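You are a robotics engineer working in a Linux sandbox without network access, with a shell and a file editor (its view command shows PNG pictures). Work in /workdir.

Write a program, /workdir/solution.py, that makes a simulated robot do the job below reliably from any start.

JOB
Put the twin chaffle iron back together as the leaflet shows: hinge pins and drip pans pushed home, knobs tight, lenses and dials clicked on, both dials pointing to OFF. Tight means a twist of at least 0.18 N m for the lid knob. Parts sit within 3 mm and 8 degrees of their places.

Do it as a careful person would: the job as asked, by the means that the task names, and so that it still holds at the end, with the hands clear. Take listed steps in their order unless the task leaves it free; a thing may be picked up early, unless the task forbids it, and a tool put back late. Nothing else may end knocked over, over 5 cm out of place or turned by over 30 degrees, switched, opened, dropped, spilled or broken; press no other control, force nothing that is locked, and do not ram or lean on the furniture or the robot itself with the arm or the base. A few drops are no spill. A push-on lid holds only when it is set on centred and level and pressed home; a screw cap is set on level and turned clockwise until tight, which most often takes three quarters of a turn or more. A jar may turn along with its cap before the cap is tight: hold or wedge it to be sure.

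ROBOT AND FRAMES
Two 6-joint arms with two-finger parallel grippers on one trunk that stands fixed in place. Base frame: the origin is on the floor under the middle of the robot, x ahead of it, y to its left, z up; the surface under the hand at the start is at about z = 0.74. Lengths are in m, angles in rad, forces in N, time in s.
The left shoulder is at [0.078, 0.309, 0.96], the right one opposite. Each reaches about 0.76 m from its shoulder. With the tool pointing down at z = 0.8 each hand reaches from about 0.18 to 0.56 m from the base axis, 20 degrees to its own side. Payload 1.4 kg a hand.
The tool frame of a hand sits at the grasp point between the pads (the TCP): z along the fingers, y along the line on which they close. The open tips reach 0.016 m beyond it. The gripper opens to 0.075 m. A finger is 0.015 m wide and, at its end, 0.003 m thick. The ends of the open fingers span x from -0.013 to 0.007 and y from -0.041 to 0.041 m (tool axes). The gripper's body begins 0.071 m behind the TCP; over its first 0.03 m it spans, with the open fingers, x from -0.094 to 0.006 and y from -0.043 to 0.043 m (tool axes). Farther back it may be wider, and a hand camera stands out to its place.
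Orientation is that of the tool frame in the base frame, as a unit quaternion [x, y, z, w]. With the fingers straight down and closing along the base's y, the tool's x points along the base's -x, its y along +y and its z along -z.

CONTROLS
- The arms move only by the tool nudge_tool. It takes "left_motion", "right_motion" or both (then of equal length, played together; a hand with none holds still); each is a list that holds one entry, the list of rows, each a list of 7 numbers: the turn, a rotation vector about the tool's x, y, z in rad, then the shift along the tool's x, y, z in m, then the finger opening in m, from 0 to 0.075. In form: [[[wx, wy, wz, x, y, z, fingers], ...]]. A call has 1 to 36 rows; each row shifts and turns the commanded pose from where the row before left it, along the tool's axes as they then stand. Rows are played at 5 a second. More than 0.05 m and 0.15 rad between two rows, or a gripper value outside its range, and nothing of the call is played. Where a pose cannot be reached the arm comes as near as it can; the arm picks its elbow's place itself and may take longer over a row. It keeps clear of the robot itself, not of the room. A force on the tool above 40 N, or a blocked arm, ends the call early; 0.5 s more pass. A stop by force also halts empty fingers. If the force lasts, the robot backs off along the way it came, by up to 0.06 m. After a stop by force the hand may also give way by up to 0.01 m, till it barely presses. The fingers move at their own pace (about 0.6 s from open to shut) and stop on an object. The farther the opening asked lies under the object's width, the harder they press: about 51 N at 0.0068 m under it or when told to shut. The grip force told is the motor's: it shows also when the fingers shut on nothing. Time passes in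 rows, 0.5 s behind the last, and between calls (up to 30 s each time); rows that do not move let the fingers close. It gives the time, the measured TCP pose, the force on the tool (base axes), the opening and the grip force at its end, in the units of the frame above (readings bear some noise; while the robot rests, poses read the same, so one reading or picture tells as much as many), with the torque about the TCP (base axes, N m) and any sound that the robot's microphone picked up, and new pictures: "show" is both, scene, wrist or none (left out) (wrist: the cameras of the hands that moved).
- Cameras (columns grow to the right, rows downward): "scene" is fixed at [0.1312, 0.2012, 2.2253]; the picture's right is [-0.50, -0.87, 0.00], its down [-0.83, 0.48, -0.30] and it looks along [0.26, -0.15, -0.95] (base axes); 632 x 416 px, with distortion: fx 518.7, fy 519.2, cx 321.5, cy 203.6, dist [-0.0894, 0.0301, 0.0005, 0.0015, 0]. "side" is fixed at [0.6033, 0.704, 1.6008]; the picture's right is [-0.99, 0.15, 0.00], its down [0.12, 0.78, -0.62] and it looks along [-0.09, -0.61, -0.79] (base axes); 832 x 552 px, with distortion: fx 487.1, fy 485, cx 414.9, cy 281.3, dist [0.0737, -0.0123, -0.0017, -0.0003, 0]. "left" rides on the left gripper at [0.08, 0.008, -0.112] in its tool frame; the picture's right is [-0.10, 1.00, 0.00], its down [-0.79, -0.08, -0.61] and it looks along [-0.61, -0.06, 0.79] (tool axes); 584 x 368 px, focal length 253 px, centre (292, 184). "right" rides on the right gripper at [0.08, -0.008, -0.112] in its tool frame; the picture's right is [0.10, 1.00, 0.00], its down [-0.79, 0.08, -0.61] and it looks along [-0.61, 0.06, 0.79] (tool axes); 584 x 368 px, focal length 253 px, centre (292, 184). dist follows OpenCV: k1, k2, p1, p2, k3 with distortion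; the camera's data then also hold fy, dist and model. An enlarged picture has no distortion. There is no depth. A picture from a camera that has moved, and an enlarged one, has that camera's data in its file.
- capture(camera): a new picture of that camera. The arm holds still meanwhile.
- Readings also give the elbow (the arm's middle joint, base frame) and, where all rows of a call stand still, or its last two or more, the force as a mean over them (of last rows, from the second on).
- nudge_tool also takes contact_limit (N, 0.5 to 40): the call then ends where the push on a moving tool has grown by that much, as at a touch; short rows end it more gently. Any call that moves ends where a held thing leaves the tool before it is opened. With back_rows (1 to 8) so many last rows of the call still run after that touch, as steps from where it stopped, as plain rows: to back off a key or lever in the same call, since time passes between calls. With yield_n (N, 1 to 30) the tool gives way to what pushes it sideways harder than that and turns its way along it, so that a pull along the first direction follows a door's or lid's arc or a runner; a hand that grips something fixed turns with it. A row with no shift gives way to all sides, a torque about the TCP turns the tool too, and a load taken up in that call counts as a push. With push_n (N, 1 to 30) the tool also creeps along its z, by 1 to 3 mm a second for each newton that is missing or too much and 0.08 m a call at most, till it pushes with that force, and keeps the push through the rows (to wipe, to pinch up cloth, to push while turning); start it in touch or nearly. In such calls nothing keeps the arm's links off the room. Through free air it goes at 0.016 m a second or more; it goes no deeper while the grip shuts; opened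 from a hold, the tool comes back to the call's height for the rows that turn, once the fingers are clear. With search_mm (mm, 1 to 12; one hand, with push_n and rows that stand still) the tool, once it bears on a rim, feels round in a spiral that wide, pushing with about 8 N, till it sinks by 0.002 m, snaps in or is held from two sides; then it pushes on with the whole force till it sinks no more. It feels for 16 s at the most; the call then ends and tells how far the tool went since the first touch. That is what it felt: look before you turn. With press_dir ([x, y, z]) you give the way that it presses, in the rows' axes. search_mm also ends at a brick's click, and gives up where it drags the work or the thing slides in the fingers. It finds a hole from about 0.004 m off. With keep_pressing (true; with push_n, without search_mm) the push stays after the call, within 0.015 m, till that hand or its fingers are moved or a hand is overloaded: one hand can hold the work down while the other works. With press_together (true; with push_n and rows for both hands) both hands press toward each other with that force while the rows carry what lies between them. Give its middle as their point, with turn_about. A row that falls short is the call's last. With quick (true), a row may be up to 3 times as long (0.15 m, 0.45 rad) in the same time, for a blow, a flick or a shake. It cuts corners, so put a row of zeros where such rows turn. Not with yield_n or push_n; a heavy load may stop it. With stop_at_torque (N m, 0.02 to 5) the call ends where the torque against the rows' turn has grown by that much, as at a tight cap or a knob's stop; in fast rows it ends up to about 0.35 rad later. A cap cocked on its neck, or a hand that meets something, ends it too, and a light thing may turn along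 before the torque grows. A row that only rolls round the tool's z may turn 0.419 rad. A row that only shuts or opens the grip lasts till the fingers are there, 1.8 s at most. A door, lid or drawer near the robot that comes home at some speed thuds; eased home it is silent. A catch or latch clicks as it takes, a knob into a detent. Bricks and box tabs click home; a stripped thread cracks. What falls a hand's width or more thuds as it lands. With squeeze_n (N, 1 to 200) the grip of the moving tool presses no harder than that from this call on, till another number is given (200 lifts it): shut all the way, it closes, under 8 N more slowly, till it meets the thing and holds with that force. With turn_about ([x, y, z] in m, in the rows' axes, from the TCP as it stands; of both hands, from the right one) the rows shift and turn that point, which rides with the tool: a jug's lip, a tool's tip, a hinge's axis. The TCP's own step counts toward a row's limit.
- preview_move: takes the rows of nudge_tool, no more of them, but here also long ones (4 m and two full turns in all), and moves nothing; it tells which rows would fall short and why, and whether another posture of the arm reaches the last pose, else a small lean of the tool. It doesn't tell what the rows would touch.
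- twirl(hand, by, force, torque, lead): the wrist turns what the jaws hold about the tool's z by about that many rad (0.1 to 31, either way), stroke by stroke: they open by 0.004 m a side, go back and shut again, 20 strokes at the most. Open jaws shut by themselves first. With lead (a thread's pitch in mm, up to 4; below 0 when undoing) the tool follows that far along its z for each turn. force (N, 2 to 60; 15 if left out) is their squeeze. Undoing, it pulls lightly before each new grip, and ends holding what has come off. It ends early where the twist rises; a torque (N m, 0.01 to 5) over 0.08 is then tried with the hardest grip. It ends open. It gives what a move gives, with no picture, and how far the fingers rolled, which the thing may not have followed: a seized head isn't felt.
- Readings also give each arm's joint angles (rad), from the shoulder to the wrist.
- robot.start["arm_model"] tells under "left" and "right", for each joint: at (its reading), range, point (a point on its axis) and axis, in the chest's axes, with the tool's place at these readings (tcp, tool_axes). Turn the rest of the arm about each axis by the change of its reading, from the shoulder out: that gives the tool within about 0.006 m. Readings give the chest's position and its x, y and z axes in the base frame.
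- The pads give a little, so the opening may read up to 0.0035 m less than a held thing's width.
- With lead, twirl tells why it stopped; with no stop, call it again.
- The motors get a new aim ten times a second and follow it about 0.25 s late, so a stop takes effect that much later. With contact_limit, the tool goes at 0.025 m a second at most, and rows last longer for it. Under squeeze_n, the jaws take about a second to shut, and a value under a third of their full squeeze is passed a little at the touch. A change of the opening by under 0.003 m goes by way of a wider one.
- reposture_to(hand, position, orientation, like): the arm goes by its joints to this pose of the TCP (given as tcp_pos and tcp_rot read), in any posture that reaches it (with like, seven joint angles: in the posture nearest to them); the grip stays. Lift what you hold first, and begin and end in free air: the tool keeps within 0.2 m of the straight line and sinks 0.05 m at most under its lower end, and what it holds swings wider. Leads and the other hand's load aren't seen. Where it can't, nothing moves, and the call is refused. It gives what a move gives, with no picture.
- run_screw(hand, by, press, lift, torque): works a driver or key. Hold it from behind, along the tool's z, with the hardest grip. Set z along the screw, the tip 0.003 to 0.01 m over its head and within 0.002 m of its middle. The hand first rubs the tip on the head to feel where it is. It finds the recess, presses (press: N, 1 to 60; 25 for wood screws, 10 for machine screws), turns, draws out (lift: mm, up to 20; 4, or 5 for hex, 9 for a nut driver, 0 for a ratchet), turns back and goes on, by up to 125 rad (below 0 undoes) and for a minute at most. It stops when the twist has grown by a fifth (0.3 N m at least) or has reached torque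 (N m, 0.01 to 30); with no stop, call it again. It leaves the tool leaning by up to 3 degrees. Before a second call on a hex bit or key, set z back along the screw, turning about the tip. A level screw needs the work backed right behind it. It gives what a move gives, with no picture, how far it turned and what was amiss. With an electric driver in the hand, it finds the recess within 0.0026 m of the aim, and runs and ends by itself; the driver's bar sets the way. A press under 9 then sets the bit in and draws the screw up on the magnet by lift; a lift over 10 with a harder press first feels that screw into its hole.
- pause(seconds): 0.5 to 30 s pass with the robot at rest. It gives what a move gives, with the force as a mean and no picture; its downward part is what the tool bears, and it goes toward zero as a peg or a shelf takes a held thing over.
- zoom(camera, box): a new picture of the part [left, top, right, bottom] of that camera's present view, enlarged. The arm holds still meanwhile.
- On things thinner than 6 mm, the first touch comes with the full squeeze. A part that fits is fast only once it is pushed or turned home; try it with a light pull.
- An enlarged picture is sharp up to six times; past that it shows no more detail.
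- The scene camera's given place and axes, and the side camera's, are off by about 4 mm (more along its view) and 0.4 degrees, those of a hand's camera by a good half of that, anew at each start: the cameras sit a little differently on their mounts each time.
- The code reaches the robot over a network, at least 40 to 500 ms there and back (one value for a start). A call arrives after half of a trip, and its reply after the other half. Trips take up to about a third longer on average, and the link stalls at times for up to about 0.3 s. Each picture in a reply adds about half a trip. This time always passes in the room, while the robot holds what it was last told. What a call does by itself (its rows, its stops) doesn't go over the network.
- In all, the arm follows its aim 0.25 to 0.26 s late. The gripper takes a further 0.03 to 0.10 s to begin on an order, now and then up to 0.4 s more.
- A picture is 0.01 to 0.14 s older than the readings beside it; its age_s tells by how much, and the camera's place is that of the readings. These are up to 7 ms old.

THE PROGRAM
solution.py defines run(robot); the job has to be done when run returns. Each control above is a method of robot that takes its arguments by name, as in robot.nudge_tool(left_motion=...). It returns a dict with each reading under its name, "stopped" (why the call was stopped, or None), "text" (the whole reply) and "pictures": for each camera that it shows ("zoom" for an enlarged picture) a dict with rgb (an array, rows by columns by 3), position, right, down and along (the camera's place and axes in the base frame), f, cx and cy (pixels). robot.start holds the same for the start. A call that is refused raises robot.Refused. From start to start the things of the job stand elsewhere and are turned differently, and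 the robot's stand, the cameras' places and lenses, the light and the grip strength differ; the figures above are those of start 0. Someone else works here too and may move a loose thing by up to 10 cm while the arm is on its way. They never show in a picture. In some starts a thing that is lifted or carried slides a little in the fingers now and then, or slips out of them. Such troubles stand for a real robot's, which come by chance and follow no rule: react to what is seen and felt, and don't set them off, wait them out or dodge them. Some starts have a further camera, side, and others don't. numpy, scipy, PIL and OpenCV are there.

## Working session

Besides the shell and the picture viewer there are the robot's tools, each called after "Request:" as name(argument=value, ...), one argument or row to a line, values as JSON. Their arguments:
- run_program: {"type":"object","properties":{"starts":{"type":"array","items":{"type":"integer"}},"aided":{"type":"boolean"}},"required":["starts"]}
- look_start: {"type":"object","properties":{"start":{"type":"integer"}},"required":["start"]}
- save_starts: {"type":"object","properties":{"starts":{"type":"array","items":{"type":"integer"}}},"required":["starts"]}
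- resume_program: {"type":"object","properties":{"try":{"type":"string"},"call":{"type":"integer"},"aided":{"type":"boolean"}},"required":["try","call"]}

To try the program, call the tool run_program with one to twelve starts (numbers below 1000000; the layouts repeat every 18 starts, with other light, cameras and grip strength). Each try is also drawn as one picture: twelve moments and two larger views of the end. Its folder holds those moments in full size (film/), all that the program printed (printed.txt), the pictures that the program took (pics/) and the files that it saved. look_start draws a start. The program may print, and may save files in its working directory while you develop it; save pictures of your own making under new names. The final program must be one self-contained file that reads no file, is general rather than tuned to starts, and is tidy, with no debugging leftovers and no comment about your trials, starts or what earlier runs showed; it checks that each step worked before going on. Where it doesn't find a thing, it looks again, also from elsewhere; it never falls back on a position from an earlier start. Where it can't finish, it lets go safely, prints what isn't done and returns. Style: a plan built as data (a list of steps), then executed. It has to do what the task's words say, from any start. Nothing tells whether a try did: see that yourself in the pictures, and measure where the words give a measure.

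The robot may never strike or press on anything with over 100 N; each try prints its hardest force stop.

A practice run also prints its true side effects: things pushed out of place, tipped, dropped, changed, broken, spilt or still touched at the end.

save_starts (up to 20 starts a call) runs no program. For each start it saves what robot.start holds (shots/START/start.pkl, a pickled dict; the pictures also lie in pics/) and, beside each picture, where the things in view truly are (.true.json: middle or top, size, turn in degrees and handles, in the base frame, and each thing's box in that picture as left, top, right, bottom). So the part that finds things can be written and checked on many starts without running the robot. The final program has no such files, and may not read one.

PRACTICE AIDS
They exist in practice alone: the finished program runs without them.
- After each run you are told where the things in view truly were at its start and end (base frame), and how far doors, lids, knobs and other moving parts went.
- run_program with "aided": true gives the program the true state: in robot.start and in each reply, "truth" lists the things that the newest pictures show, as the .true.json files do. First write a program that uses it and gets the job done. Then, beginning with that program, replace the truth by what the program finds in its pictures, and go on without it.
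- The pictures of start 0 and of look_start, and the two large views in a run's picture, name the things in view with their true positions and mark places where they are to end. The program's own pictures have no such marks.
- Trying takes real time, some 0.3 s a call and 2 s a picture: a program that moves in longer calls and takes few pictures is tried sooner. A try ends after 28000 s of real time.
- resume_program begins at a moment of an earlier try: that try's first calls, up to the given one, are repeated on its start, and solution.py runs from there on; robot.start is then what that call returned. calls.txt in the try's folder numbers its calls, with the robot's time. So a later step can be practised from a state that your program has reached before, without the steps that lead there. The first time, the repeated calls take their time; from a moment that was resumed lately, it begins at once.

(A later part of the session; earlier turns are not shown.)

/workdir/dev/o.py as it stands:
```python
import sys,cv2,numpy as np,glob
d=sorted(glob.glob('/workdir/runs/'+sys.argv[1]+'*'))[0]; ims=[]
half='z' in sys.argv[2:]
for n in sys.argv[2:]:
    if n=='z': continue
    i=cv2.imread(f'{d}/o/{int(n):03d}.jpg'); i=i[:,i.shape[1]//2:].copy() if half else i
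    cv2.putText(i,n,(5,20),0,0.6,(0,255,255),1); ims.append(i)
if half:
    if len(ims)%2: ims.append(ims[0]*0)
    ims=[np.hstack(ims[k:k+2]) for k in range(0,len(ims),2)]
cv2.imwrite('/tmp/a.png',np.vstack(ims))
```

Request:
run_program(
  starts=[2,0,3,5],
  aided=true,
)

```text
start 2: the program ran to its end; ended at 3268 s after 1452 calls; force stops 0; side effects: none; picture: runs/030_start2/film.png
truly, at the start (base frame, m): twin chaffle iron base middle [0.523, -0.08, 0.781], turned -93.0 degrees; heating ring middle [0.325, 0.137, 0.744], turned -99.0 degrees; lower waffle plate middle [0.471, 0.153, 0.748], turned 90.0 degrees; upper waffle plate middle [0.342, 0.35, 0.764], turned 143.0 degrees; teal iron lid middle [0.553, 0.355, 0.755], turned 2.0 degrees; hinge pin middle [0.666, 0.127, 0.748], turned -64.0 degrees; drip pan middle [0.678, 0.261, 0.75], turned 86.0 degrees; heating ring middle [0.327, -0.02, 0.744], turned -119.0 degrees; lower waffle plate middle [0.476, -0.321, 0.748], turned -98.0 degrees; upper waffle plate middle [0.404, -0.529, 0.764], turned -56.0 degrees; yellow iron lid middle [0.588, -0.558, 0.755], turned 160.0 degrees; hinge pin middle [0.708, -0.415, 0.748], turned 25.0 degrees; drip pan middle [0.64, -0.312, 0.75], turned -132.0 degrees; lid knob middle [0.361, 0.221, 0.75], turned 129.0 degrees; heat dial middle [0.318, -0.281, 0.749], turned 168.0 degrees; lamp lens middle [0.28, 0.052, 0.747], turned 126.0 degrees
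truly, at the end (base frame, m): twin chaffle iron base middle [0.536, -0.081, 0.781], turned -89.0 degrees; heating ring middle [0.55, -0.154, 0.778], turned 166.0 degrees; lower waffle plate middle [0.532, -0.155, 0.792], turned -89.0 degrees; upper waffle plate middle [0.56, -0.154, 0.82], turned -90.0 degrees; teal iron lid middle [0.561, -0.006, 0.817], turned -89.0 degrees; hinge pin middle [0.624, 0.004, 0.811], turned -88.0 degrees; drip pan middle [0.389, -0.167, 0.75], turned -89.0 degrees; heating ring middle [0.549, -0.007, 0.778], turned 175.0 degrees; lower waffle plate middle [0.53, -0.007, 0.792], turned -88.0 degrees; upper waffle plate middle [0.558, -0.005, 0.82], turned -91.0 degrees; yellow iron lid middle [0.563, -0.154, 0.817], turned -89.0 degrees; hinge pin middle [0.627, -0.163, 0.811], turned 91.0 degrees; drip pan middle [0.446, -0.008, 0.76], turned -89.0 degrees; lid knob middle [0.55, -0.154, 0.843], turned 47.0 degrees; heat dial middle [0.456, -0.202, 0.783], turned -91.0 degrees; lamp lens middle [0.455, -0.11, 0.781], turned 177.0 degrees
GAVEUP fit the drip pan (right)

start 0: the program ran to its end; ended at 3149 s after 1306 calls; force stops 0; side effects: none; picture: runs/030_start0/film.png
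truly, at the start (base frame, m): twin chaffle iron base middle [0.534, -0.02, 0.781], turned -90.0 degrees; heating ring middle [0.285, 0.144, 0.744], turned 142.0 degrees; lower waffle plate middle [0.539, 0.222, 0.748], turned 67.0 degrees; upper waffle plate middle [0.372, 0.323, 0.764], turned -7.0 degrees; teal iron lid middle [0.528, 0.407, 0.755], turned 173.0 degrees; hinge pin middle [0.375, 0.088, 0.748], turned 110.0 degrees; drip pan middle [0.688, 0.21, 0.75], turned -26.0 degrees; heating ring middle [0.312, -0.166, 0.744], turned 93.0 degrees; lower waffle plate middle [0.438, -0.28, 0.748], turned -4.0 degrees; upper waffle plate middle [0.348, -0.453, 0.764], turned 109.0 degrees; yellow iron lid middle [0.521, -0.482, 0.755], turned -10.0 degrees; hinge pin middle [0.683, 0.015, 0.748], turned 127.0 degrees; drip pan middle [0.658, -0.325, 0.75], turned -169.0 degrees; lid knob middle [0.37, 0.21, 0.75], turned 142.0 degrees; heat dial middle [0.321, -0.052, 0.749], turned -154.0 degrees; lamp lens middle [0.35, 0.15, 0.747], turned -93.0 degrees
truly, at the end (base frame, m): twin chaffle iron base middle [0.523, -0.139, 0.781], turned -86.0 degrees; heating ring middle [0.533, -0.064, 0.778], turned -136.0 degrees; lower waffle plate middle [0.524, -0.213, 0.792], turned -86.0 degrees; upper waffle plate middle [0.551, -0.211, 0.82], turned -87.0 degrees; teal iron lid middle [0.545, -0.062, 0.817], turned -88.0 degrees; hinge pin middle [0.607, -0.05, 0.811], turned -86.0 degrees; drip pan middle [0.44, -0.22, 0.76], turned -86.0 degrees; heating ring middle [0.542, -0.211, 0.778], turned 31.0 degrees; lower waffle plate middle [0.513, -0.066, 0.792], turned -86.0 degrees; upper waffle plate middle [0.542, -0.063, 0.82], turned -87.0 degrees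; yellow iron lid middle [0.555, -0.21, 0.817], turned -86.0 degrees; hinge pin middle [0.618, -0.216, 0.811], turned 92.0 degrees; drip pan middle [0.43, -0.071, 0.76], turned -86.0 degrees; lid knob middle [0.541, -0.211, 0.843], turned 75.0 degrees; heat dial middle [0.449, -0.264, 0.783], turned -89.0 degrees; lamp lens middle [0.443, -0.172, 0.781], turned 154.0 degrees

start 3: the program ran to its end; ended at 3696 s after 1615 calls; force stops 0; side effects: none; picture: runs/030_start3/film.png
truly, at the start (base frame, m): twin chaffle iron base middle [0.579, 0.024, 0.781], turned 0.0 degrees; heating ring middle [0.356, 0.052, 0.744], turned 16.0 degrees; lower waffle plate middle [0.473, 0.311, 0.748], turned -84.0 degrees; upper waffle plate middle [0.358, 0.5, 0.764], turned 13.0 degrees; teal iron lid middle [0.688, 0.496, 0.755], turned -106.0 degrees; hinge pin middle [0.458, 0.198, 0.748], turned 12.0 degrees; drip pan middle [0.665, 0.329, 0.75], turned 13.0 degrees; heating ring middle [0.339, -0.252, 0.744], turned -10.0 degrees; lower waffle plate middle [0.509, -0.221, 0.748], turned 19.0 degrees; upper waffle plate middle [0.423, -0.45, 0.764], turned 10.0 degrees; yellow iron lid middle [0.688, -0.426, 0.755], turned -151.0 degrees; hinge pin middle [0.408, -0.331, 0.748], turned -174.0 degrees; drip pan middle [0.64, -0.246, 0.75], turned -179.0 degrees; lid knob middle [0.534, 0.185, 0.75], turned -50.0 degrees; heat dial middle [0.383, -0.06, 0.749], turned 3.0 degrees; lamp lens middle [0.32, 0.212, 0.747], turned 67.0 degrees
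truly, at the end (base frame, m): twin chaffle iron base middle [0.562, 0.022, 0.781], turned 0.0 degrees; heating ring middle [0.489, 0.036, 0.778], turned 113.0 degrees; lower waffle plate middle [0.636, 0.02, 0.792], turned -1.0 degrees; upper waffle plate middle [0.487, 0.045, 0.82], turned -2.0 degrees; teal iron lid middle [0.487, 0.049, 0.817], turned 0.0 degrees; hinge pin middle [0.478, 0.112, 0.811], turned 0.0 degrees; drip pan middle [0.486, -0.066, 0.76], turned 0.0 degrees; heating ring middle [0.635, 0.036, 0.778], turned 43.0 degrees; lower waffle plate middle [0.488, 0.017, 0.792], turned 0.0 degrees; upper waffle plate middle [0.634, 0.048, 0.82], turned -2.0 degrees; yellow iron lid middle [0.635, 0.052, 0.817], turned 0.0 degrees; hinge pin middle [0.645, 0.113, 0.811], turned -180.0 degrees; drip pan middle [0.636, -0.066, 0.76], turned 0.0 degrees; lid knob middle [0.487, 0.035, 0.843], turned -108.0 degrees; heat dial middle [0.442, -0.06, 0.783], turned 5.0 degrees; lamp lens middle [0.59, -0.06, 0.781], turned 17.0 degrees

start 5: the program ran to its end; ended at 3269 s after 1396 calls; force stops 0; side effects: none; picture: runs/030_start5/film.png
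truly, at the start (base frame, m): twin chaffle iron base middle [0.56, -0.006, 0.781], turned -89.0 degrees; heating ring middle [0.315, 0.222, 0.744], turned -147.0 degrees; lower waffle plate middle [0.542, 0.324, 0.748], turned -84.0 degrees; upper waffle plate middle [0.378, 0.479, 0.764], turned 49.0 degrees; teal iron lid middle [0.602, 0.519, 0.755], turned -68.0 degrees; hinge pin middle [0.36, 0.343, 0.748], turned 137.0 degrees; drip pan middle [0.748, 0.341, 0.75], turned -19.0 degrees; heating ring middle [0.32, -0.2, 0.744], turned -37.0 degrees; lower waffle plate middle [0.456, -0.233, 0.748], turned 93.0 degrees; upper waffle plate middle [0.406, -0.433, 0.764], turned -113.0 degrees; yellow iron lid middle [0.711, -0.4, 0.755], turned -88.0 degrees; hinge pin middle [0.704, 0.043, 0.748], turned 98.0 degrees; drip pan middle [0.592, -0.271, 0.75], turned -76.0 degrees; lid knob middle [0.382, 0.009, 0.75], turned 171.0 degrees; heat dial middle [0.303, 0.075, 0.749], turned -171.0 degrees; lamp lens middle [0.381, 0.264, 0.747], turned 14.0 degrees
truly, at the end (base frame, m): twin chaffle iron base middle [0.572, -0.105, 0.781], turned -84.0 degrees; heating ring middle [0.579, -0.03, 0.778], turned -88.0 degrees; lower waffle plate middle [0.559, -0.033, 0.792], turned -84.0 degrees; upper waffle plate middle [0.603, -0.176, 0.82], turned -85.0 degrees; teal iron lid middle [0.592, -0.028, 0.817], turned -85.0 degrees; hinge pin middle [0.653, -0.013, 0.811], turned -84.0 degrees; drip pan middle [0.491, -0.189, 0.76], turned -84.0 degrees; heating ring middle [0.593, -0.177, 0.778], turned -91.0 degrees; lower waffle plate middle [0.575, -0.18, 0.792], turned -85.0 degrees; upper waffle plate middle [0.587, -0.029, 0.82], turned -85.0 degrees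; yellow iron lid middle [0.606, -0.175, 0.817], turned -84.0 degrees; hinge pin middle [0.669, -0.179, 0.811], turned 94.0 degrees; drip pan middle [0.477, -0.04, 0.76], turned -84.0 degrees; lid knob middle [0.577, -0.03, 0.843], turned 80.0 degrees; heat dial middle [0.502, -0.233, 0.783], turned -86.0 degrees; lamp lens middle [0.493, -0.141, 0.781], turned -89.0 degrees
```

```bash
cd /workdir; for s in 2 0 3 5; do echo == $s; grep -E "SETBACK|FAULT|LOST|GAVEUP|END|REACH|slid|DRAG|drag" runs/030_start$s/log.txt | cut -c1-190; done
```

```text
== 2
  SETBACK fit the hinge pin (left) the hinge pin is not where it was t=867 call=392
  FAULT teal lid (left) aside t=1461 call=641
   REACH ["right hand out of reach, approached as far as the arm can: row 1 (row 1: the arm can't take that pose from this posture; short by 0.0 m and 0.052 rad)"]
  SETBACK fit the lid knob (right) the right arm was stopped: stopped in row 8 (right hand): the held thing left the tool; the commanded pose is now the measured one t=1820 call=787
  SETBACK fit the lid knob (right) the right arm was stopped: stopped in row 21 (right hand): the held thing left the tool; the commanded pose is now the measured one t=1947 call=841
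  SETBACK fit the lid knob (right) the right arm was stopped: stopped in row 18 (right hand): the held thing left the tool; the commanded pose is now the measured one t=2042 call=886
   REACH ["right hand out of reach, approached as far as the arm can: row 1 (row 1: the arm can't take that pose from this posture; short by 0.0 m and 0.07 rad)"]
  FAULT yellow lid (right) aside t=2155 call=944
  FAULT drip pan (right) high t=2775 call=1244
  SETBACK fit the drip pan (right) the right arm was stopped: stopped in row 5 (right hand): the arm was blocked (hand on something outside); the commanded pose is now the measured one t=279
  FAULT drip pan (right) high t=2862 call=1290
  SETBACK fit the drip pan (right) the drip pan (right) sticks t=2918 call=1310
  FAULT drip pan (right) high t=3025 call=1353
  SETBACK fit the drip pan (right) the left arm was stopped: stopped in row 5 (left hand): the arm was blocked (hand on something outside); the commanded pose is now the measured one t=3080 
  SETBACK fit the drip pan (right) the right arm was stopped: stopped in row 4 (right hand): the arm was blocked (hand on something outside); the commanded pose is now the measured one t=314
  SETBACK fit the drip pan (right) the right arm was stopped: stopped in row 4 (right hand): the arm was blocked (hand on something outside); the commanded pose is now the measured one t=319
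  SETBACK fit the drip pan (right) the right arm was stopped: stopped in row 4 (right hand): the arm was blocked (hand on something outside); the commanded pose is now the measured one t=325
GAVEUP fit the drip pan (right)
END t=3268 cpu=393
== 0
MOVE t=261 base ('right', 32.6, [0.528, -0.028], 'DRAG', 13, 'tilt', 30, [0.51, -0.15])
  drag 43.2 54.0 [ -20. -120.    0.]
  dragged [-20.1 -89.4   2.6   4.4  -0.6   2.8]
MOVE t=428 base ('right', 22.2, [0.51, -0.116], 'DRAG', 11, 'tilt', 20, [0.53, -0.16])
  drag 43.3 54.0 [ 20. -40.   0.]
  dragged [  7.1 -14.6   1.7   2.8   1.8   0.6]
MOVE t=563 base ('right', 15.5, [0.517, -0.129], 'DRAG', 11, 'tilt', 20, [0.52, -0.17])
  drag 43.1 54.0 [ -0. -40.   0.]
  dragged [ -0.5 -18.    1.3   2.5  -0.8   0.6]
  SETBACK fit the hinge pin (left) the left arm was stopped: stopped in row 4 (left hand): the arm was blocked (hand on something outside); the commanded pose is now the measured one t=1317 
  FAULT hinge pin (left) aside t=1416 call=574
MOVE t=1473 hinge pin (right) ('left', 24.3, [0.677, 0.008], 'DRAG', 10417, 'tilt', 50, [0.61, 0.08])
  drag 4.2 28.0 [-70.3  71.1   0. ]
  dragged [-69.7  63.6  -0.5  -1.7   0.3  -0.8]
  FAULT teal lid (left) aside t=1723 call=715
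  FAULT teal lid (left) aside t=2064 call=845
  FAULT yellow lid (right) aside t=2424 call=983
  FAULT yellow lid (right) aside t=2481 call=1020
END t=3149 cpu=417
== 3
MOVE t=280 base ('left', 17.4, [0.576, 0.022], 'DRAG', 38, 'tilt', 50, [0.56, 0.0])
  drag 44.1 54.0 [-20. -20.   0.]
  dragged [-6.2 -7.9  1.4 -0.2 -2.6  0.9]
MOVE t=418 base ('left', 11.7, [0.572, 0.018], 'DRAG', 38, 'tilt', 50, [0.55, 0.02])
  drag 44.7 54.0 [-20.  -0.   0.]
  dragged [-5.8 -1.2  1.9 -1.2 -3.6 -0.1]
MOVE t=498 base ('left', 11.6, [0.567, 0.02], 'DRAG', 37, 'tilt', 45, [0.55, 0.02])
  drag 43.7 54.0 [-20.  -0.   0.]
  dragged [-9.   0.6  1.3 -0.7 -2.5  0.3]
  FAULT upper plate (right) aside t=1009 call=403
  FAULT teal lid (left) aside t=2041 call=800
   REACH ["left hand out of reach, approached as far as the arm can: row 1 (row 1: the arm can't take that pose from this posture; short by 0.0 m and 0.052 rad)"]
   REACH ["left hand out of reach, approached as far as the arm can: row 1 (row 1: the arm can't take that pose from this posture; short by 0.0 m and 0.052 rad)"]
   REACH ["left hand out of reach, approached as far as the arm can: row 1 (row 1: the arm can't take that pose from this posture; short by 0.0 m and 0.052 rad)"]
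   REACH ["left hand out of reach, approached as far as the arm can: row 1 (row 1: the arm can't take that pose from this posture; short by 0.0 m and 0.052 rad)"]
   REACH ["left hand out of reach, approached as far as the arm can: row 1 (row 1: the arm can't take that pose from this posture; short by 0.0 m and 0.052 rad)"]
   REACH ["left hand out of reach, approached as far as the arm can: row 1 (row 1: the arm can't take that pose from this posture; short by 0.0 m and 0.052 rad)"]
   REACH ["left hand out of reach, approached as far as the arm can: row 1 (row 1: the arm can't take that pose from this posture; short by 0.0 m and 0.052 rad)"]
   REACH ["left hand out of reach, approached as far as the arm can: row 1 (row 1: the arm can't take that pose from this posture; short by 0.0 m and 0.052 rad)"]
   REACH ["left hand out of reach, approached as far as the arm can: row 1 (row 1: the arm can't take that pose from this posture; short by 0.0 m and 0.052 rad)"]
  FAULT yellow lid (right) aside t=2496 call=1012
  FAULT yellow lid (right) aside t=2550 call=1047
  SETBACK fit the heat dial (right) the heat dial (right) cannot be put in from this grip t=2869 call=1193
  FAULT heat dial (right) aside t=3001 call=1260
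  FAULT heat dial (right) aside t=3048 call=1290
  FAULT heat dial (right) aside t=3085 call=1314
  FAULT heat dial (right) aside t=3122 call=1338
  FAULT heat dial (right) aside t=3176 call=1375
  FAULT heat dial (right) aside t=3253 call=1414
  FAULT drip pan (right) aside t=3596 call=1570
  FAULT drip pan (right) aside t=3630 call=1590
  SETBACK fit the drip pan (right) there is no way to bring the drip pan (right) to its seat t=3630 call=1590
END t=3696 cpu=447
== 5
MOVE t=273 base ('right', 41.7, [0.557, -0.014], 'DRAG', 14, 'tilt', 35, [0.56, -0.13])
  drag 43.3 54.0 [  -0. -120.    0.]
  dragged [ -0.8 -81.    6.2   7.1  -0.6   2.3]
MOVE t=433 base ('right', 28.5, [0.556, -0.092], 'DRAG', 13, 'tilt', 30, [0.58, -0.13])
  drag 43.1 54.0 [ 20. -40.   0.]
  dragged [  9.1 -17.1   0.6   1.9   1.2   1. ]
MOVE t=506 base ('right', 28.5, [0.564, -0.108], 'DRAG', 13, 'tilt', 30, [0.58, -0.13])
  drag 43.0 54.0 [ 20. -20.   0.]
  dragged [ 5.  -5.5  0.1  0.8  2.1  0.4]
  FAULT teal lid (left) aside t=1248 call=522
MOVE t=1378 hinge pin (right) ('left', 35.1, [0.702, 0.035], 'DRAG', 19663, 'tilt', 55, [0.66, 0.12])
  drag 4.3 14.0 [-46.3  88.7   0. ]
  dragged [-45.   87.7  -0.8   0.   -0.4  -0. ]
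MOVE t=1439 hinge pin (right) ('left', 20.0, [0.667, 0.124], 'DRAG', 12625, 'tilt', 50, [0.57, 0.15])
  drag 5.0 42.0 [-96.1  27.8   0. ]
  dragged [-95.7  27.1  -1.9   0.1  -0.    0.3]
  FAULT teal lid (left) aside t=1996 call=829
  FAULT yellow lid (right) aside t=2394 call=990
  FAULT yellow lid (right) aside t=2446 call=1025
  FAULT yellow lid (right) aside t=2500 call=1060
MOVE t=2961 drip pan (right) ('left', 24.4, [0.744, 0.332], 'DRAG', 332, 'tilt', 50, [0.64, 0.33])
  drag 2.0 18.0 [-99.9  -4.6   0. ]
  dragged [-97.6  -3.6  -0.5  -0.2  -0.3   0.2]
  SETBACK fit the drip pan (right) the right arm was stopped: stopped in row 5 (right hand): the arm was blocked (hand on something outside); the commanded pose is now the measured one t=313
  SETBACK fit the drip pan (right) the right arm was stopped: stopped in row 5 (right hand): the arm was blocked (hand on something outside); the commanded pose is now the measured one t=319
END t=3269 cpu=441
```

View /workdir/runs/030_start0/film.png

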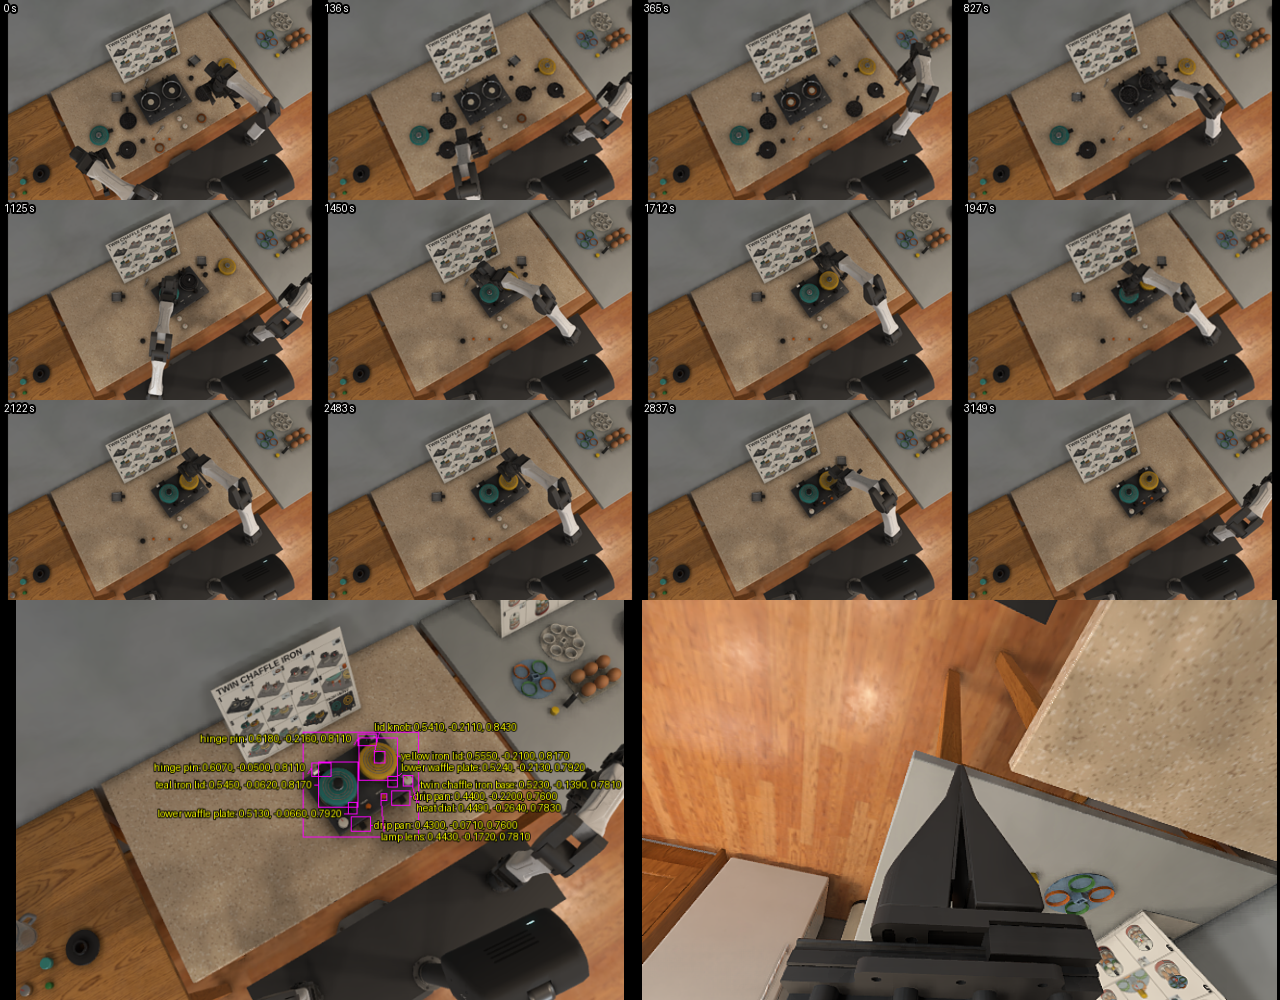

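```bash
cd /workdir; grep -E "^STATE" runs/030_start0/log.txt | awk '{printf "%s %s %s %s | ", $2,$3,$4,$5}'; echo; head -3 runs/030_start0/calls.txt | cut -c1-200; awk '{print $0}' runs/030_start0/calls.txt | grep -oE "nudge_tool|capture|zoom|reposture_to" | sort | uniq -c; sed -n '/STATE s12/,/STATE s14/p' runs/030_start0/log.txt | cut -c1-170
```

```text
s1 call=38 t=106 cpu=18 | s2 call=69 t=174 cpu=27 | s3 call=100 t=245 cpu=36 | s4 call=254 t=637 cpu=124 | s5 call=283 t=699 cpu=134 | s6 call=337 t=835 cpu=149 | s7 call=370 t=910 cpu=160 | s8 call=407 t=1009 cpu=173 | s9 call=456 t=1122 cpu=192 | s10 call=493 t=1204 cpu=203 | s11 call=596 t=1448 cpu=234 | s12 call=708 t=1708 cpu=271 | s13 call=879 t=2114 cpu=310 | s14 call=1048 t=2520 cpu=359 | s15 call=1080 t=2599 cpu=366 | s16 call=1113 t=2677 cpu=372 | s17 call=1150 t=2756 cpu=382 | s18 call=1187 t=2835 cpu=390 | s19 call=1248 t=2988 cpu=404 | s20 call=1304 t=3134 cpu=417 | 
1 1.5 s reposture_to
2 3.4 s reposture_to
3 3.5 s capture
    242 capture
    785 nudge_tool
      2 reposture_to
    277 zoom
STATE s12 call=708 t=1708 cpu=271
 seated #150 teal lid seen=0.71 n=1553 shows=None d [-0.6 -0.4  0.2  0.3  0.   0.2] sd [0.1 0.  0.1]
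  offset [ 2.2 -0.4 -0. ] 0.5 1.0 0.1
 seated #152 teal lid seen=0.72 n=1481 shows=None d [-0.7  0.4 -0.4  0.4  0.1 -0.1] sd [0.1 0.  0.1]
  offset [ 1.9 -1.3  0.1] 0.5 0.9 0.1
  TRUTH [0.523, -0.139] teal lid(-72,27,77|1,0) yellow lid(74,27,77|1,0)
  FAULT teal lid (left) aside t=1723 call=715
 seated #156 teal lid seen=0.70 n=1294 shows=None d [ 0.4 -0.7 -0.2  0.   0.2  0.9] sd [0.1 0.  0. ]
  align [ 0.5  2.9  0.   0.   0.  -2. ]
 seated #158 teal lid seen=0.70 n=1304 shows=None d [-0.2  0.8 -0.1 -0.3  0.1  0. ] sd [0.1 0.  0. ]
  align [ 1.1  0.4  0.   0.   0.  -0.8]
 seated #160 teal lid seen=0.70 n=1312 shows=None d [-0.1  0.9 -0.3  0.1  0.1  0.2] sd [0.1 0.  0. ]
  align [ 0.5  0.   0.   0.   0.  -0.3]
 seated #162 teal lid seen=0.70 n=1525 shows=None d [ 0.3 -0.1 -0.3  0.1  0.  -0.2] sd [0.1 0.  0.1]
  offset [ 0.2 -0.3 -0. ] 0.5 0.1 0.1
  TRUTH [0.523, -0.139] teal lid(-74,27,77|0,0) yellow lid(74,27,77|1,0)
  glance []
MOVE t=1772 lid knob (left) ('right', 3.1, [0.535, -0.35], 'grip', 495, 'tilt', 25, False)
  peck [ 0.  0. 13.] 0.0 found [-0.6  0.2 13.1]
  peck [0.  0.  5.1] 0.0 found [ 1.8 -0.5 10. ]
  peck [ 0.9 -0.2  9. ] 2.5 found [ 1.9 -0.1  9.7]
  peck [-0.6  0.2 14. ] 0.0 found [ 0.2  1.4 11.9]
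  peck [-0.6  0.2  3.9] 0.0 found [-0.7 -0.8  4.6]
  weight 0.18
  stroke right 4.0 13
 seated #171 lid knob seen=0.70 n=222 shows=None d [ 0.4  0.8 -4.1 -0.2  0.6  0. ] sd [0.1 0.4 0.3]
  turn 0 0.02 54.3 [-0.9 -0.3 -0.2 -0.   0.3  0.2] [-3.8, -2.1, -0.9]
  turn 12 0.04 29.5 [ 1.  -1.7 -1.  -0.1 -0.1  0.2] [-4.4, -3.2, -0.3]
  turn 12 0.04 29.1 [ 1.1 -1.4 -0.6  0.1 -0.1  0.2] [-3.5, -2.5, -0.6]
  turn 12 0.03 29.2 [ 0.2 -0.7 -1.6  0.1  0.2  0.3] [-3.5, -2.5, 0.1]
  turn 12 0.02 29.5 [-0.8 -0.2 -1.8 -0.   0.1  0.3] [-3.5, -3.3, 0.8]
  turn 12 0.06 28.8 [-0.  -0.2 -0.5  0.   0.3  0. ] [-3.6, -3.9, 0.5]
  turn 12 0.04 28.8 [-1.8  1.1 -4.5  0.1  0.7 -0. ] [-3.7, -3.3, 1.1]
  turn 12 0.06 29.7 [-0.4  0.5 -1.6 -0.1  0.2  0.2] [-4.1, -3.9, -0.1]
  turn 12 0.07 29.0 [-1.1  0.7 -1.2  0.1  0.4  0.2] [-3.2, -3.1, 0.5]
  turn 12 0.08 29.1 [-0.2  0.9  0.6 -0.1  0.2  0.8] [-3.1, -3.1, 0.9]
  turn 12 0.12 29.4 [-3.1  6.6 -2.1  0.8  0.7  0.9] [-5.0, -3.6, 0.6]
 seated #173 lid knob seen=0.79 n=224 shows=None d [ 0.9  4.7 -0.9 -0.3 -0.6  0. ] sd [0.1 0.4 0.2]
  turn 24 0.41 29.2 [-0.6  2.1 -2.1 -0.1  0.5  2. ] [-5.0, -5.6, 0.1]
 seated #175 lid knob seen=0.81 n=224 shows=None d [-0.2  2.3 -1.6  0.2  0.4 -0. ] sd [0.1 0.4 0.2]
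  turn 24 0.37 28.9 [-0.1  0.1 -0.7 -0.6  0.6  1.6] [-0.3, -1.7, 0.0]
  TRUTH [0.523, -0.139] teal lid(-80,29,77|-6,0) yellow lid(74,27,77|1,0)
 seated #177 teal lid seen=0.66 n=1265 shows=None d [ 0.8  7.8 -0.7 -0.3 -0.5  0.6] sd [0.  0.1 0.1]
  offset [-7.4  0.9 -0.2] 0.4 0.7 0.1
 seated #179 teal lid seen=0.70 n=1258 shows=None d [ 0.5  0.8 -0.4  0.   0.4 -0.6] sd [0.1 0.  0.1]
  offset [-8.2  1.5 -0.4] 0.5 0.1 0.1
  TRUTH [0.523, -0.139] teal lid(-80,29,77|-6,0) yellow lid(74,27,77|1,0)
  FAULT teal lid (left) aside t=2064 call=845
 seated #183 teal lid seen=0.71 n=1098 shows=None d [-0.8 -0.4 -0.1 -0.   0.1  0. ] sd [0.1 0.  0.1]
  align [ 0.1 -7.9  0.   0.   0.   1.3]
 seated #185 teal lid seen=0.71 n=1112 shows=None d [-0.2  0.8 -0.1  0.1  0.  -2.1] sd [0.1 0.  0.1]
  align [ 0.4 -6.1  0.   0.   0.   2.2]
 seated #187 teal lid seen=0.70 n=1114 shows=None d [-0.1  0.5  0.1  0.5  0.3 -0. ] sd [0.1 0.  0.1]
  align [ 0.5 -3.4  0.   0.   0.   0.4]
 seated #189 teal lid seen=0.70 n=1114 shows=None d [-0.1  0.1 -0.1 -0.1 -0.2  0.1] sd [0.1 0.  0.1]
  align [ 0.5 -2.1  0.   0.   0.  -0.6]
 seated #191 teal lid seen=0.70 n=1114 shows=None d [ 0.1  0.4 -0.2  0.2  0.1  0. ] sd [0.1 0.  0.1]
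  align [ 0.8 -2.   0.   0.   0.  -0.3]
 seated #193 teal lid seen=0.70 n=1112 shows=None d [ 0.1  0.4 -0.4  0.2  0.1  0.1] sd [0.1 0.  0.1]
  align [ 0.5 -1.6  0.   0.   0.  -0.4]
 seated #195 teal lid seen=0.71 n=1294 shows=None d [ 0.7  0.8 -0.4 -1.1  0.  -1.7] sd [0.1 0.  0.1]
  offset [-1.5  0.1 -0.2] 0.5 -1.5 0.1
  TRUTH [0.523, -0.139] teal lid(-75,27,77|-1,0) yellow lid(74,27,77|1,0)
STATE s13 call=879 t=2114 cpu=310
 seated #197 yellow lid seen=0.66 n=1614 shows=None d [-0.4 -0.8 -0.3  0.4  0.1  0.9] sd [0.1 0.  0.1]
  offset [ 0.5 -0.4  0.4] 0.5 1.1 0.1
  TRUTH [0.523, -0.139] teal lid(-75,27,77|-1,0) yellow lid(74,27,77|1,0)
  glance []
MOVE t=2136 lid knob (right) ('right', 5.0, [0.363, 0.202], 'grip', 413, 'tilt', 35, False)
  peck [ 0.  0. 13.] 0.0 found [-1.4  0.1 13.1]
  peck [ 0.  0. 13.] 0.0 found [-1.4 -0.5 13.9]
  peck [ 0.  0. 13.] 0.0 found [-0.6 -0.5 12.6]
  peck [0.  0.  4.6] 0.0 found [-0.1 -0.4  6. ]
  weight 0.22
  stroke right 3.1 15
 seated #206 lid knob seen=0.67 n=306 shows=None d [ 0.2  0.6 -5.  -0.5  0.7 -0. ] sd [0.1 0.2 0.2]
  turn 0 0.01 53.9 [-1.2  0.5 -0.6  0.   0.1  0.2] [-4.1, -1.3, -0.7]
  turn 12 0.06 29.0 [-2.1  0.2 -0.9  0.3  0.5  0.4] [-4.6, -1.5, -0.4]
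  turn 12 0.08 29.0 [-1.6  0.4 -0.9  0.3  0.4  0.2] [-4.1, -1.7, 0.6]
  turn 12 0.0 29.4 [-0.5  0.8 -0.9  0.2  0.2  0.1] [-1.1, 0.1, 1.6]
  turn 12 0.05 29.0 [-0.3  0.3  1.7 -0.1  0.1  0.4] [-5.9, -3.1, 2.2]
  turn 12 0.06 29.4 [-0.2  0.8 -0.7  0.2  0.4  0.1] [-4.5, -1.9, -0.6]
  turn 12 0.03 29.5 [ 0.   1.4 -0.8  0.1  0.4  0. ] [-3.4, -1.9, 0.9]
  turn 12 0.05 29.5 [-0.1  1.6 -0.   0.2  0.5  0.3] [-3.6, -1.2, -0.1]
  turn 12 0.17 29.1 [-0.4  6.2 -1.9  1.   0.6  1.1] [-3.5, -1.1, -0.1]
 seated #208 lid knob seen=0.70 n=224 shows=None d [-0.3  5.6 -0.6  0.4 -0.6  0. ] sd [0.1 0.4 0.2]
  turn 24 0.38 28.9 [-0.6  2.9 -0.6  0.1  0.5  2.5] [-1.8, -1.5, 0.7]
 seated #210 lid knob seen=0.77 n=224 shows=None d [ 0.1  2.  -2.1  0.3  0.3 -0. ] sd [0.1 0.4 0.2]
  turn 24 0.38 28.8 [ 0.8 -1.2 -0.4 -0.7  0.3  2.1] [-3.4, -3.4, 0.4]
  TRUTH [0.523, -0.139] teal lid(-75,27,77|-1,0) yellow lid(67,27,77|-6,0) lid knob(66,14,103|155,0)
 seated #212 yellow lid seen=0.65 n=1348 shows=None d [ 0.8  8.2 -1.   0.1 -0.3 -0.6] sd [0.  0.1 0.1]
  offset [-7.7  0.9 -0.1] 0.2 0.5 0.1
 seated #214 yellow lid seen=0.67 n=1359 shows=None d [-0.  -0.2 -0.1  0.1  0.5 -0.5] sd [0.1 0.  0.1]
  offset [-7.8  0.7  0.4] 0.5 -0.0 0.1
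  TRUTH [0.523, -0.139] teal lid(-75,27,77|-1,0) yellow lid(67,28,77|-6,0) lid knob(66,14,103|155,0)
  FAULT yellow lid (right) aside t=2424 call=983
 seated #218 yellow lid seen=0.71 n=1130 shows=None d [-0.2  0.3  0.1  0.1  0.1  1.1] sd [0.1 0.  0.1]
  align [ 0.1 -7.7  0.   0.   0.   4.7]
 seated #220 yellow lid seen=0.71 n=1140 shows=None d [-0.   0.5  0.   0.1  0.1  0.7] sd [0.  0.  0.1]
  align [-0.1 -5.7  0.   0.   0.   0.6]
 seated #222 yellow lid seen=0.71 n=1148 shows=None d [-0.2  0.7  0.1  0.6 -0.1  0.4] sd [0.  0.  0.1]
  align [ 0.2 -4.5  0.   0.   0.  -0.6]
 seated #224 yellow lid seen=0.71 n=1152 shows=None d [ 0.1 -0.   0.2  0.5  0.3  0. ] sd [0.  0.  0.1]
  align [ 0.4 -3.7  0.   0.   0.  -0.9]
 seated #226 yellow lid seen=0.71 n=1144 shows=None d [ 0.3  0.1 -0.7  0.4  0.2 -0.2] sd [0.  0.  0.1]
  align [ 0.4 -3.7  0.   0.   0.  -0.6]
 seated #228 yellow lid seen=0.71 n=1146 shows=None d [ 0.1  0.2 -0.6  0.5  0.2  0.1] sd [0.  0.  0.1]
  align [ 0.5 -3.6  0.   0.   0.  -0.6]
 seated #230 yellow lid seen=0.69 n=1328 shows=None d [ 0.5  0.3 -1.1 -1.4  0.1 -2.8] sd [0.  0.  0.1]
  offset [-3.6 -0.   0.4] 0.5 -2.4 0.0
 seated #232 yellow lid seen=0.69 n=1386 shows=None d [-0.  -0.1 -0.6  0.2  0.2 -0.1] sd [0.1 0.  0.1]
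  offset [-3.9 -0.2  0.4] 0.6 -2.6 0.1
  TRUTH [0.523, -0.139] teal lid(-75,27,77|-1,0) yellow lid(70,27,77|-3,0) lid knob(70,13,103|158,0)
  FAULT yellow lid (right) aside t=2481 call=1020
 seated #236 yellow lid seen=0.71 n=1126 shows=None d [ 0.1  0.2 -0.4  0.1  0.1  0.1] sd [0.  0.  0.1]
  align [ 0.4 -3.6  0.   0.   0.   3.2]
 seated #238 yellow lid seen=0.72 n=1124 shows=None d [-0.4 -0.2  0.2  0.1  0.1  1.1] sd [0.  0.  0.1]
  align [ 0.3 -1.9  0.   0.   0.   0.3]
 seated #240 yellow lid seen=0.71 n=1132 shows=None d [ 0.4 -0.6 -0.4  0.4  0.2 -0. ] sd [0.  0.  0.1]
  align [ 0.3 -1.1  0.   0.   0.  -0.4]
 seated #242 yellow lid seen=0.72 n=1114 shows=None d [-0.   0.3 -0.4  0.1  0.1 -1.7] sd [0.  0.  0.1]
  align [ 0.2 -0.8  0.   0.   0.   1.2]
 seated #244 yellow lid seen=0.72 n=1120 shows=None d [ 0.2 -0.4 -0.7  0.3  0.1  1.1] sd [0.  0.  0.1]
  align [ 0.1 -0.2  0.   0.   0.  -0.3]
 seated #246 yellow lid seen=0.69 n=1346 shows=None d [ 0.3 -0.3 -0.5 -0.  -0.   0.5] sd [0.  0.  0.1]
  offset [-0.2 -0.   0.4] 0.5 0.8 0.0
  TRUTH [0.523, -0.139] teal lid(-75,27,77|-1,0) yellow lid(73,27,77|0,0) lid knob(73,13,103|161,0)
STATE s14 call=1048 t=2520 cpu=359
```

```bash
cd /workdir; python3 - <<'EOF'
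import re,collections
for s in (0,2,3,5):
    L=[l.split() for l in open(f'runs/030_start{s}/calls.txt')]
    t=[float(l[1]) for l in L]; k=[l[3] for l in L]
    d=collections.defaultdict(list)
    for i in range(1,len(t)): d[k[i]].append(t[i]-t[i-1])
    print(s,{a:(len(b),round(sum(b)),round(sorted(b)[len(b)//2],1)) for a,b in d.items()})
L=[l.split() for l in open('runs/030_start0/calls.txt')]
t=[float(l[1]) for l in L]
print(' '.join('%s:%.1f'%(L[i][3][0],t[i]-t[i-1]) for i in range(1048,1113)))
print(' '.join('%s:%.1f'%(L[i][3][0],t[i]-t[i-1]) for i in range(750,790)))
EOF
ls -la --time-style=full-iso runs/030_start0/s*.pkl | awk '{print $9, $7}' | sed 's/.*\///' | sort -V | cut -c1-17 | tr '\n' ' '; ls runs/030_start0 | head -40; du -sh runs/030_start0
```

```text
0 {'reposture_to': (1, 2, 1.9), 'capture': (242, 82, 0.2), 'zoom': (277, 182, 0.5), 'nudge_tool': (785, 2882, 2.7)}
2 {'reposture_to': (3, 3, 0.7), 'capture': (231, 47, 0.1), 'zoom': (314, 123, 0.3), 'nudge_tool': (903, 3094, 2.3)}
3 {'reposture_to': (10, 11, 1.0), 'capture': (304, 114, 0.2), 'zoom': (345, 232, 0.5), 'nudge_tool': (955, 3338, 2.7)}
5 {'reposture_to': (1, 2, 2.1), 'capture': (253, 83, 0.2), 'zoom': (329, 209, 0.5), 'nudge_tool': (812, 2973, 2.7)}
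n:8.4 n:5.9 z:0.1 n:10.0 n:7.9 n:2.7 c:0.2 z:0.6 n:2.6 c:0.2 z:0.7 n:2.9 n:1.1 c:0.2 z:0.6 n:2.2 n:8.1 n:1.1 c:0.2 z:0.6 n:4.3 c:0.2 z:0.6 n:2.4 n:1.5 n:1.5 n:1.9 n:1.8 n:1.3 n:1.3 n:1.1 n:2.7 n:8.2 n:6.5 z:0.2 n:9.0 n:7.9 n:2.1 c:0.2 z:0.5 n:2.8 c:0.2 z:0.5 n:2.9 n:1.1 c:0.2 z:0.5 n:2.1 n:8.3 n:1.5 c:0.2 z:0.5 n:4.4 n:1.3 n:1.3 c:0.2 z:0.5 n:2.3 n:2.1 n:2.0 n:1.3 n:1.3 n:1.3 n:1.1 n:3.0
z:0.4 n:2.0 n:7.1 c:0.2 z:0.5 n:3.8 c:0.2 z:0.5 n:2.3 n:1.9 n:1.4 n:1.5 n:1.9 n:1.4 n:2.9 n:6.0 c:0.1 z:0.6 n:4.0 n:5.8 n:0.9 n:6.0 n:1.3 n:2.5 n:5.7 n:1.6 n:5.9 n:1.3 n:2.7 n:5.8 n:1.5 n:6.0 n:1.3 n:2.5 n:5.8 n:1.1 n:6.0 n:1.3 n:2.5 n:5.9
s1.pkl 21:37:54.6 s2.pkl 21:39:11.2 s3.pkl 21:40:29.4 s4.pkl 21:48:39.7 s5.pkl 21:49:57.8 s6.pkl 21:51:51.8 s7.pkl 21:53:05.5 s8.pkl 21:54:26.3 s9.pkl 21:56:20.8 s10.pkl 21:57:39. s11.pkl 22:01:37. s12.pkl 22:05:47. s13.pkl 22:17:29. s14.pkl 22:28:28. s15.pkl 22:29:43. s16.pkl 22:30:56. s17.pkl 22:32:18. s18.pkl 22:33:37. s19.pkl 22:36:12. s20.pkl 22:38:23. calls.txt
film
film.png
log.txt
map.pkl
o
pics
printed.txt
s1.pkl
s10.pkl
s11.pkl
s12.pkl
s13.pkl
s14.pkl
s15.pkl
s16.pkl
s17.pkl
s18.pkl
s19.pkl
s2.pkl
s20.pkl
s3.pkl
s4.pkl
s5.pkl
s6.pkl
s7.pkl
s8.pkl
s9.pkl
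solution.py
252M	runs/030_start0
```

```bash
cd /workdir; sed -n '/STATE s19/,$p' runs/030_start2/log.txt | cut -c1-210 | head -70
```

```text
STATE s19 call=1147 t=2567 cpu=312
  glance []
MOVE t=2584 drip pan (right) ('left', 14.9, [0.672, 0.262], 'grip', 37, 'tilt', 45, [0.38, 0.13])
  weight 0.92
MOVE t=2632 drip pan (right) ('right', 4.0, [0.381, 0.124], 'grip', 11, 'tilt', 20, False)
  peck [ 0.  0. 57.] 0.0 found [-0.6  1.3 57. ]
  peck [ 0.  0. 57.] 0.0 found [-0.6  1.  56.8]
  peck [ 0.  0. 57.] 0.0 found [-0.9  0.1 56.1]
  peck [ 0.   0.  48.1] 0.0 found [ 1.9  1.2 52.1]
  peck [ 1.   0.6 51.1] 3 found [-0.1  2.  50.9]
  peck [-0.7 -0.4 56.1] 0.0 found [-2.5 -1.8 55. ]
  peck [-0.7 -0.4 47. ] 0.0 found [-0.1 -0.2 51.5]
  peck [-0.  -0.1 50.5] 3 found [-0.9  0.1 50.5]
  peck [-0.6 -1.  55.5] 0.0 found [-2.6 -1.4 53.8]
  peck [-0.6 -1.  45.8] 0.0 found [ 0.1 -1.  51.4]
  peck [ 0.1 -0.9 50.4] 3 found [-1.3 -0.6 50.4]
  peck [-0.1  0.5 55.4] 0.0 found [-1.  -0.2 55.3]
  peck [-0.1  0.5 42.1] 0.0 found [ 2.2  1.1 47.4]
  peck [ 1.4  1.  46.4] 3 found [ 1.4  2.2 45.8]
  peck [-2.4 -0.6 51.4] 0.0 found [-4.1 -2.6 50.5]
  peck [-2.4 -0.6 42.5] 0.0 found [ 0.2 -0.7 47.2]
  peck [-0.5 -0.4 46.2] 3 found [-0.1 -0.1 46.5]
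  peck [-0.5 -0.9 51.2] 0.0 found [-0.9 -1.3 50.8]
  peck [-0.5 -0.9 42.8] 0.0 found [ 1.8 -0.9 47.4]
  peck [ 1.5 -0.8 46.4] 3 found [ 0.8 -0.  46.1]
  peck [-2.4  1.4 51.4] 0.0 found [-2.1  2.1 52.7]
  peck [-2.4  1.4 43.2] 0.0 found [-2.   0.5 44. ]
  peck [-1.8  1.7 32. ] 0.0 found [-2.   1.4 32.3]
  peck [-1.2  1.7 20.3] 0.0 found [-1.1  1.7 20.8]
  peck [-1.   1.6  8.8] 0.0 found [-1.9  0.8  8.2]
  peck [-0.5  1.9 -1. ] 0.0 found [-0.4  1.7 -0.5]
  weight 0.94
  push right 0.3 6.0
 seated #260 drip pan seen=0.58 n=338 shows=None d [-6.4  1.7 -1.9 -0.7 -1.2 -1.7] sd [0.1 0.3 0.4]
  shove 3 [ 1.   0.8 -0.1]
  shove 6 [ 1.2  2.  -0. ]
  shove 9 [1.3 3.1 0.1]
  shove 11 [1.6 3.9 0.1]
 seated #262 drip pan seen=0.60 n=290 shows=None d [ 2.4  1.3 -0.1  0.2  0.1  1.4] sd [0.1 0.4 0.4]
  offset [-2.8  0.7 -1.8] 1.3 -0.3 0.4
 seated #264 drip pan seen=0.67 n=254 shows=None d [ 0.4 -0.7 -2.3  1.6  3.   0.7] sd [0.2 0.2 0.4]
  offset [-2.1  1.1 -3.2] 2.0 0.4 0.2
  TRUTH [0.523, -0.081] drip pan(72,-89,20|-0,0) drip pan(-75,-88,20|-0,0)
  FAULT drip pan (right) high t=2775 call=1244
  push right 0.2 -1.1
 seated #266 drip pan seen=0.62 n=302 shows=None d [-0.3  1.1  1.  -1.5 -2.9 -0.5] sd [0.1 0.4 0.4]
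  shove 3 [1.1 0.3 0.4]
  shove 6 [2.1 1.9 0.7]
  shove 9 [2.9 3.2 0.7]
    press r t=2797 n=3 err [-6.6 -4.6 -0.2 -0.8  1.8 -0.5] lag [0. 0. 0. 0. 0. 0.] F [-0.  0. -1.] w=0.2 stopped in row 5 (right hand): the arm was blocked (hand on something outside); the commanded pose is now
  SETBACK fit the drip pan (right) the right arm was stopped: stopped in row 5 (right hand): the arm was blocked (hand on something outside); the commanded pose is now the measured one t=2797 call=1253
  survey [('base', [0.518, -0.079])]
  glance []
  push right 0.5 -0.7
 seated #268 drip pan seen=0.58 n=238 shows=None d [ 2.1 -0.8  1.4  0.   1.2 -0.2] sd [0.3 0.4 0.4]
  shove 3 [-1.1  4.6 -0.4]
  shove 6 [-0.9  6.2  0.6]
  shove 9 [-0.4  7.3  0.5]
  shove 11 [0.2 8.2 1.2]
 seated #270 drip pan seen=0.58 n=238 shows=None d [-0.7  0.3 -0.7  0.3  0.6  0.5] sd [0.3 0.4 0.4]
  offset [-2.8  2.1 -2.1] 0.8 0.1 0.4
 seated #272 drip pan seen=0.67 n=248 shows=None d [ 0.6 -1.2 -2.4  1.3  1.2  0.5] sd [0.2 0.2 0.4]
  offset [-1.6  2.8 -4. ] 2.2 0.6 0.2
  TRUTH [0.523, -0.081] drip pan(73,-88,20|0,0) drip pan(-74,-88,20|0,0)
  FAULT drip pan (right) high t=2862 call=1290
MOVE t=2862 drip pan (right) ('left', 13.3, [0.429, -0.147], 'grip', 15, 'tilt', 40, False)
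  weight 0.5
  SETBACK fit the drip pan (right) the drip pan (right) sticks t=2918 call=1310
  survey [('base', [0.518, -0.079])]
  glance []
```

```bash
cd /workdir; python3 dev/o.py 030_start2 262 264 268 272 z; sed -n '/STATE s17/,/STATE s18/p' runs/030_start3/log.txt | cut -c1-150 | grep -v seated | head -70
```

```text
STATE s17 call=1177 t=2820 cpu=349
  glance []
MOVE t=2838 heat dial (right) ('right', 8.8, [0.319, -0.156], 'grip', 59, 'tilt', 50, False)
  SETBACK fit the heat dial (right) the heat dial (right) cannot be put in from this grip t=2869 call=1193
  weight 0.14
  survey [('base', [0.559, 0.021]), ('drip pan', [0.637, -0.247]), ('drip pan', [0.663, 0.327]), ('heat dial', [0.34, -0.175])]
  glance []
  glance []
MOVE t=2912 heat dial (right) ('right', 9.3, [0.34, -0.175], 'grip', 59, 'tilt', 50, False)
    look right located=False innov [0. 0. 0. 0. 0. 0.]
    look right located=False innov [0. 0. 0. 0. 0. 0.]
  peck [ 0.  0. 13.] 0.0 found [-0.5  3.9 14.7]
  peck [ 0.  0. 13.] 0.0 found [-0.3  2.5 15.1]
  peck [ 0.  0. 13.] 0.0 found [-0.2  2.4 15. ]
  peck [0. 0. 7.] 0.0 found [-0.1  1.8  8.6]
  peck [ 0.  -0.6  0. ] 0.0 found [-2.  -1.   7.6]
  peck [-1.  -0.5  6.6] 2.5 found [1.  0.7 4.7]
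  peck [ 0.7 -0.3  0. ] 0.0 found [-0.1 -0.4  3.7]
   TEXT heard: snap
  peck [-0.1 -0.4  0. ] 3 found [0.3 0.5 0.3]
  weight 0.36
  offset [0.7 0.5 0.5] 0.5 15.2 0.3
  offset [ 1.3  0.8 -0.3] 0.2 16.4 0.3
  TRUTH [0.562, 0.023] heat dial(-119,-83,43|5,0)
  FAULT heat dial (right) aside t=3001 call=1260
    look right located=False innov [0. 0. 0. 0. 0. 0.]
    look right located=False innov [0. 0. 0. 0. 0. 0.]
    look right located=False innov [0. 0. 0. 0. 0. 0.]
  align [-0.5 -0.4  0.   0.   0.  15.6]
    look right located=False innov [0. 0. 0. 0. 0. 0.]
  align [0.2 0.  0.  0.  0.  3.4]
    look right located=False innov [0. 0. 0. 0. 0. 0.]
  align [0.6 0.6 0.  0.  0.  0.6]
    look right located=False innov [0. 0. 0. 0. 0. 0.]
  align [0.5 0.3 0.  0.  0.  0. ]
    look right located=False innov [0. 0. 0. 0. 0. 0.]
  offset [0.  0.1 0.8] 1.0 20.9 0.3
  offset [ 0.7  0.5 -0.1] 0.1 31.5 0.3
  TRUTH [0.562, 0.023] heat dial(-119,-83,43|5,0)
  FAULT heat dial (right) aside t=3048 call=1290
    look right located=False innov [0. 0. 0. 0. 0. 0.]
    look right located=False innov [0. 0. 0. 0. 0. 0.]
    look right located=False innov [0. 0. 0. 0. 0. 0.]
  align [-0.4 -0.2  0.   0.   0.   2.7]
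    look right located=False innov [0. 0. 0. 0. 0. 0.]
  align [0.  0.1 0.  0.  0.  0.9]
    look right located=False innov [0. 0. 0. 0. 0. 0.]
  offset [-2.7 -1.6  1.1] 1.9 33.9 0.3
  offset [-0.3 -0.2  1.1] 0.1 36.9 0.3
  TRUTH [0.562, 0.023] heat dial(-118,-84,43|5,0)
  FAULT heat dial (right) aside t=3085 call=1314
    look right located=False innov [0. 0. 0. 0. 0. 0.]
    look right located=False innov [0. 0. 0. 0. 0. 0.]
    look right located=False innov [0. 0. 0. 0. 0. 0.]
  align [-0.3 -0.7  0.   0.   0.  -5. ]
    look right located=False innov [0. 0. 0. 0. 0. 0.]
  align [-0.2 -0.1  0.   0.   0.  -1.3]
    look right located=False innov [0. 0. 0. 0. 0. 0.]
  offset [0.7 0.3 0.5] 1.2 5.1 0.3
  offset [ 1.1  0.8 -0.3] 0.1 27.2 0.3
  TRUTH [0.562, 0.023] heat dial(-119,-83,43|5,0)
  FAULT heat dial (right) aside t=3122 call=1338
    look right located=False innov [0. 0. 0. 0. 0. 0.]
    look right located=False innov [0. 0. 0. 0. 0. 0.]
    look right located=False innov [0. 0. 0. 0. 0. 0.]
  align [ 2.7 -3.2  0.   0.   0.  -9.2]
    look right located=False innov [0. 0. 0. 0. 0. 0.]
  align [ 2.4 -1.1  0.   0.   0.  -2.6]
    look right located=False innov [0. 0. 0. 0. 0. 0.]
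  align [ 2.1 -3.2  0.   0.   0.  -1.3]
```

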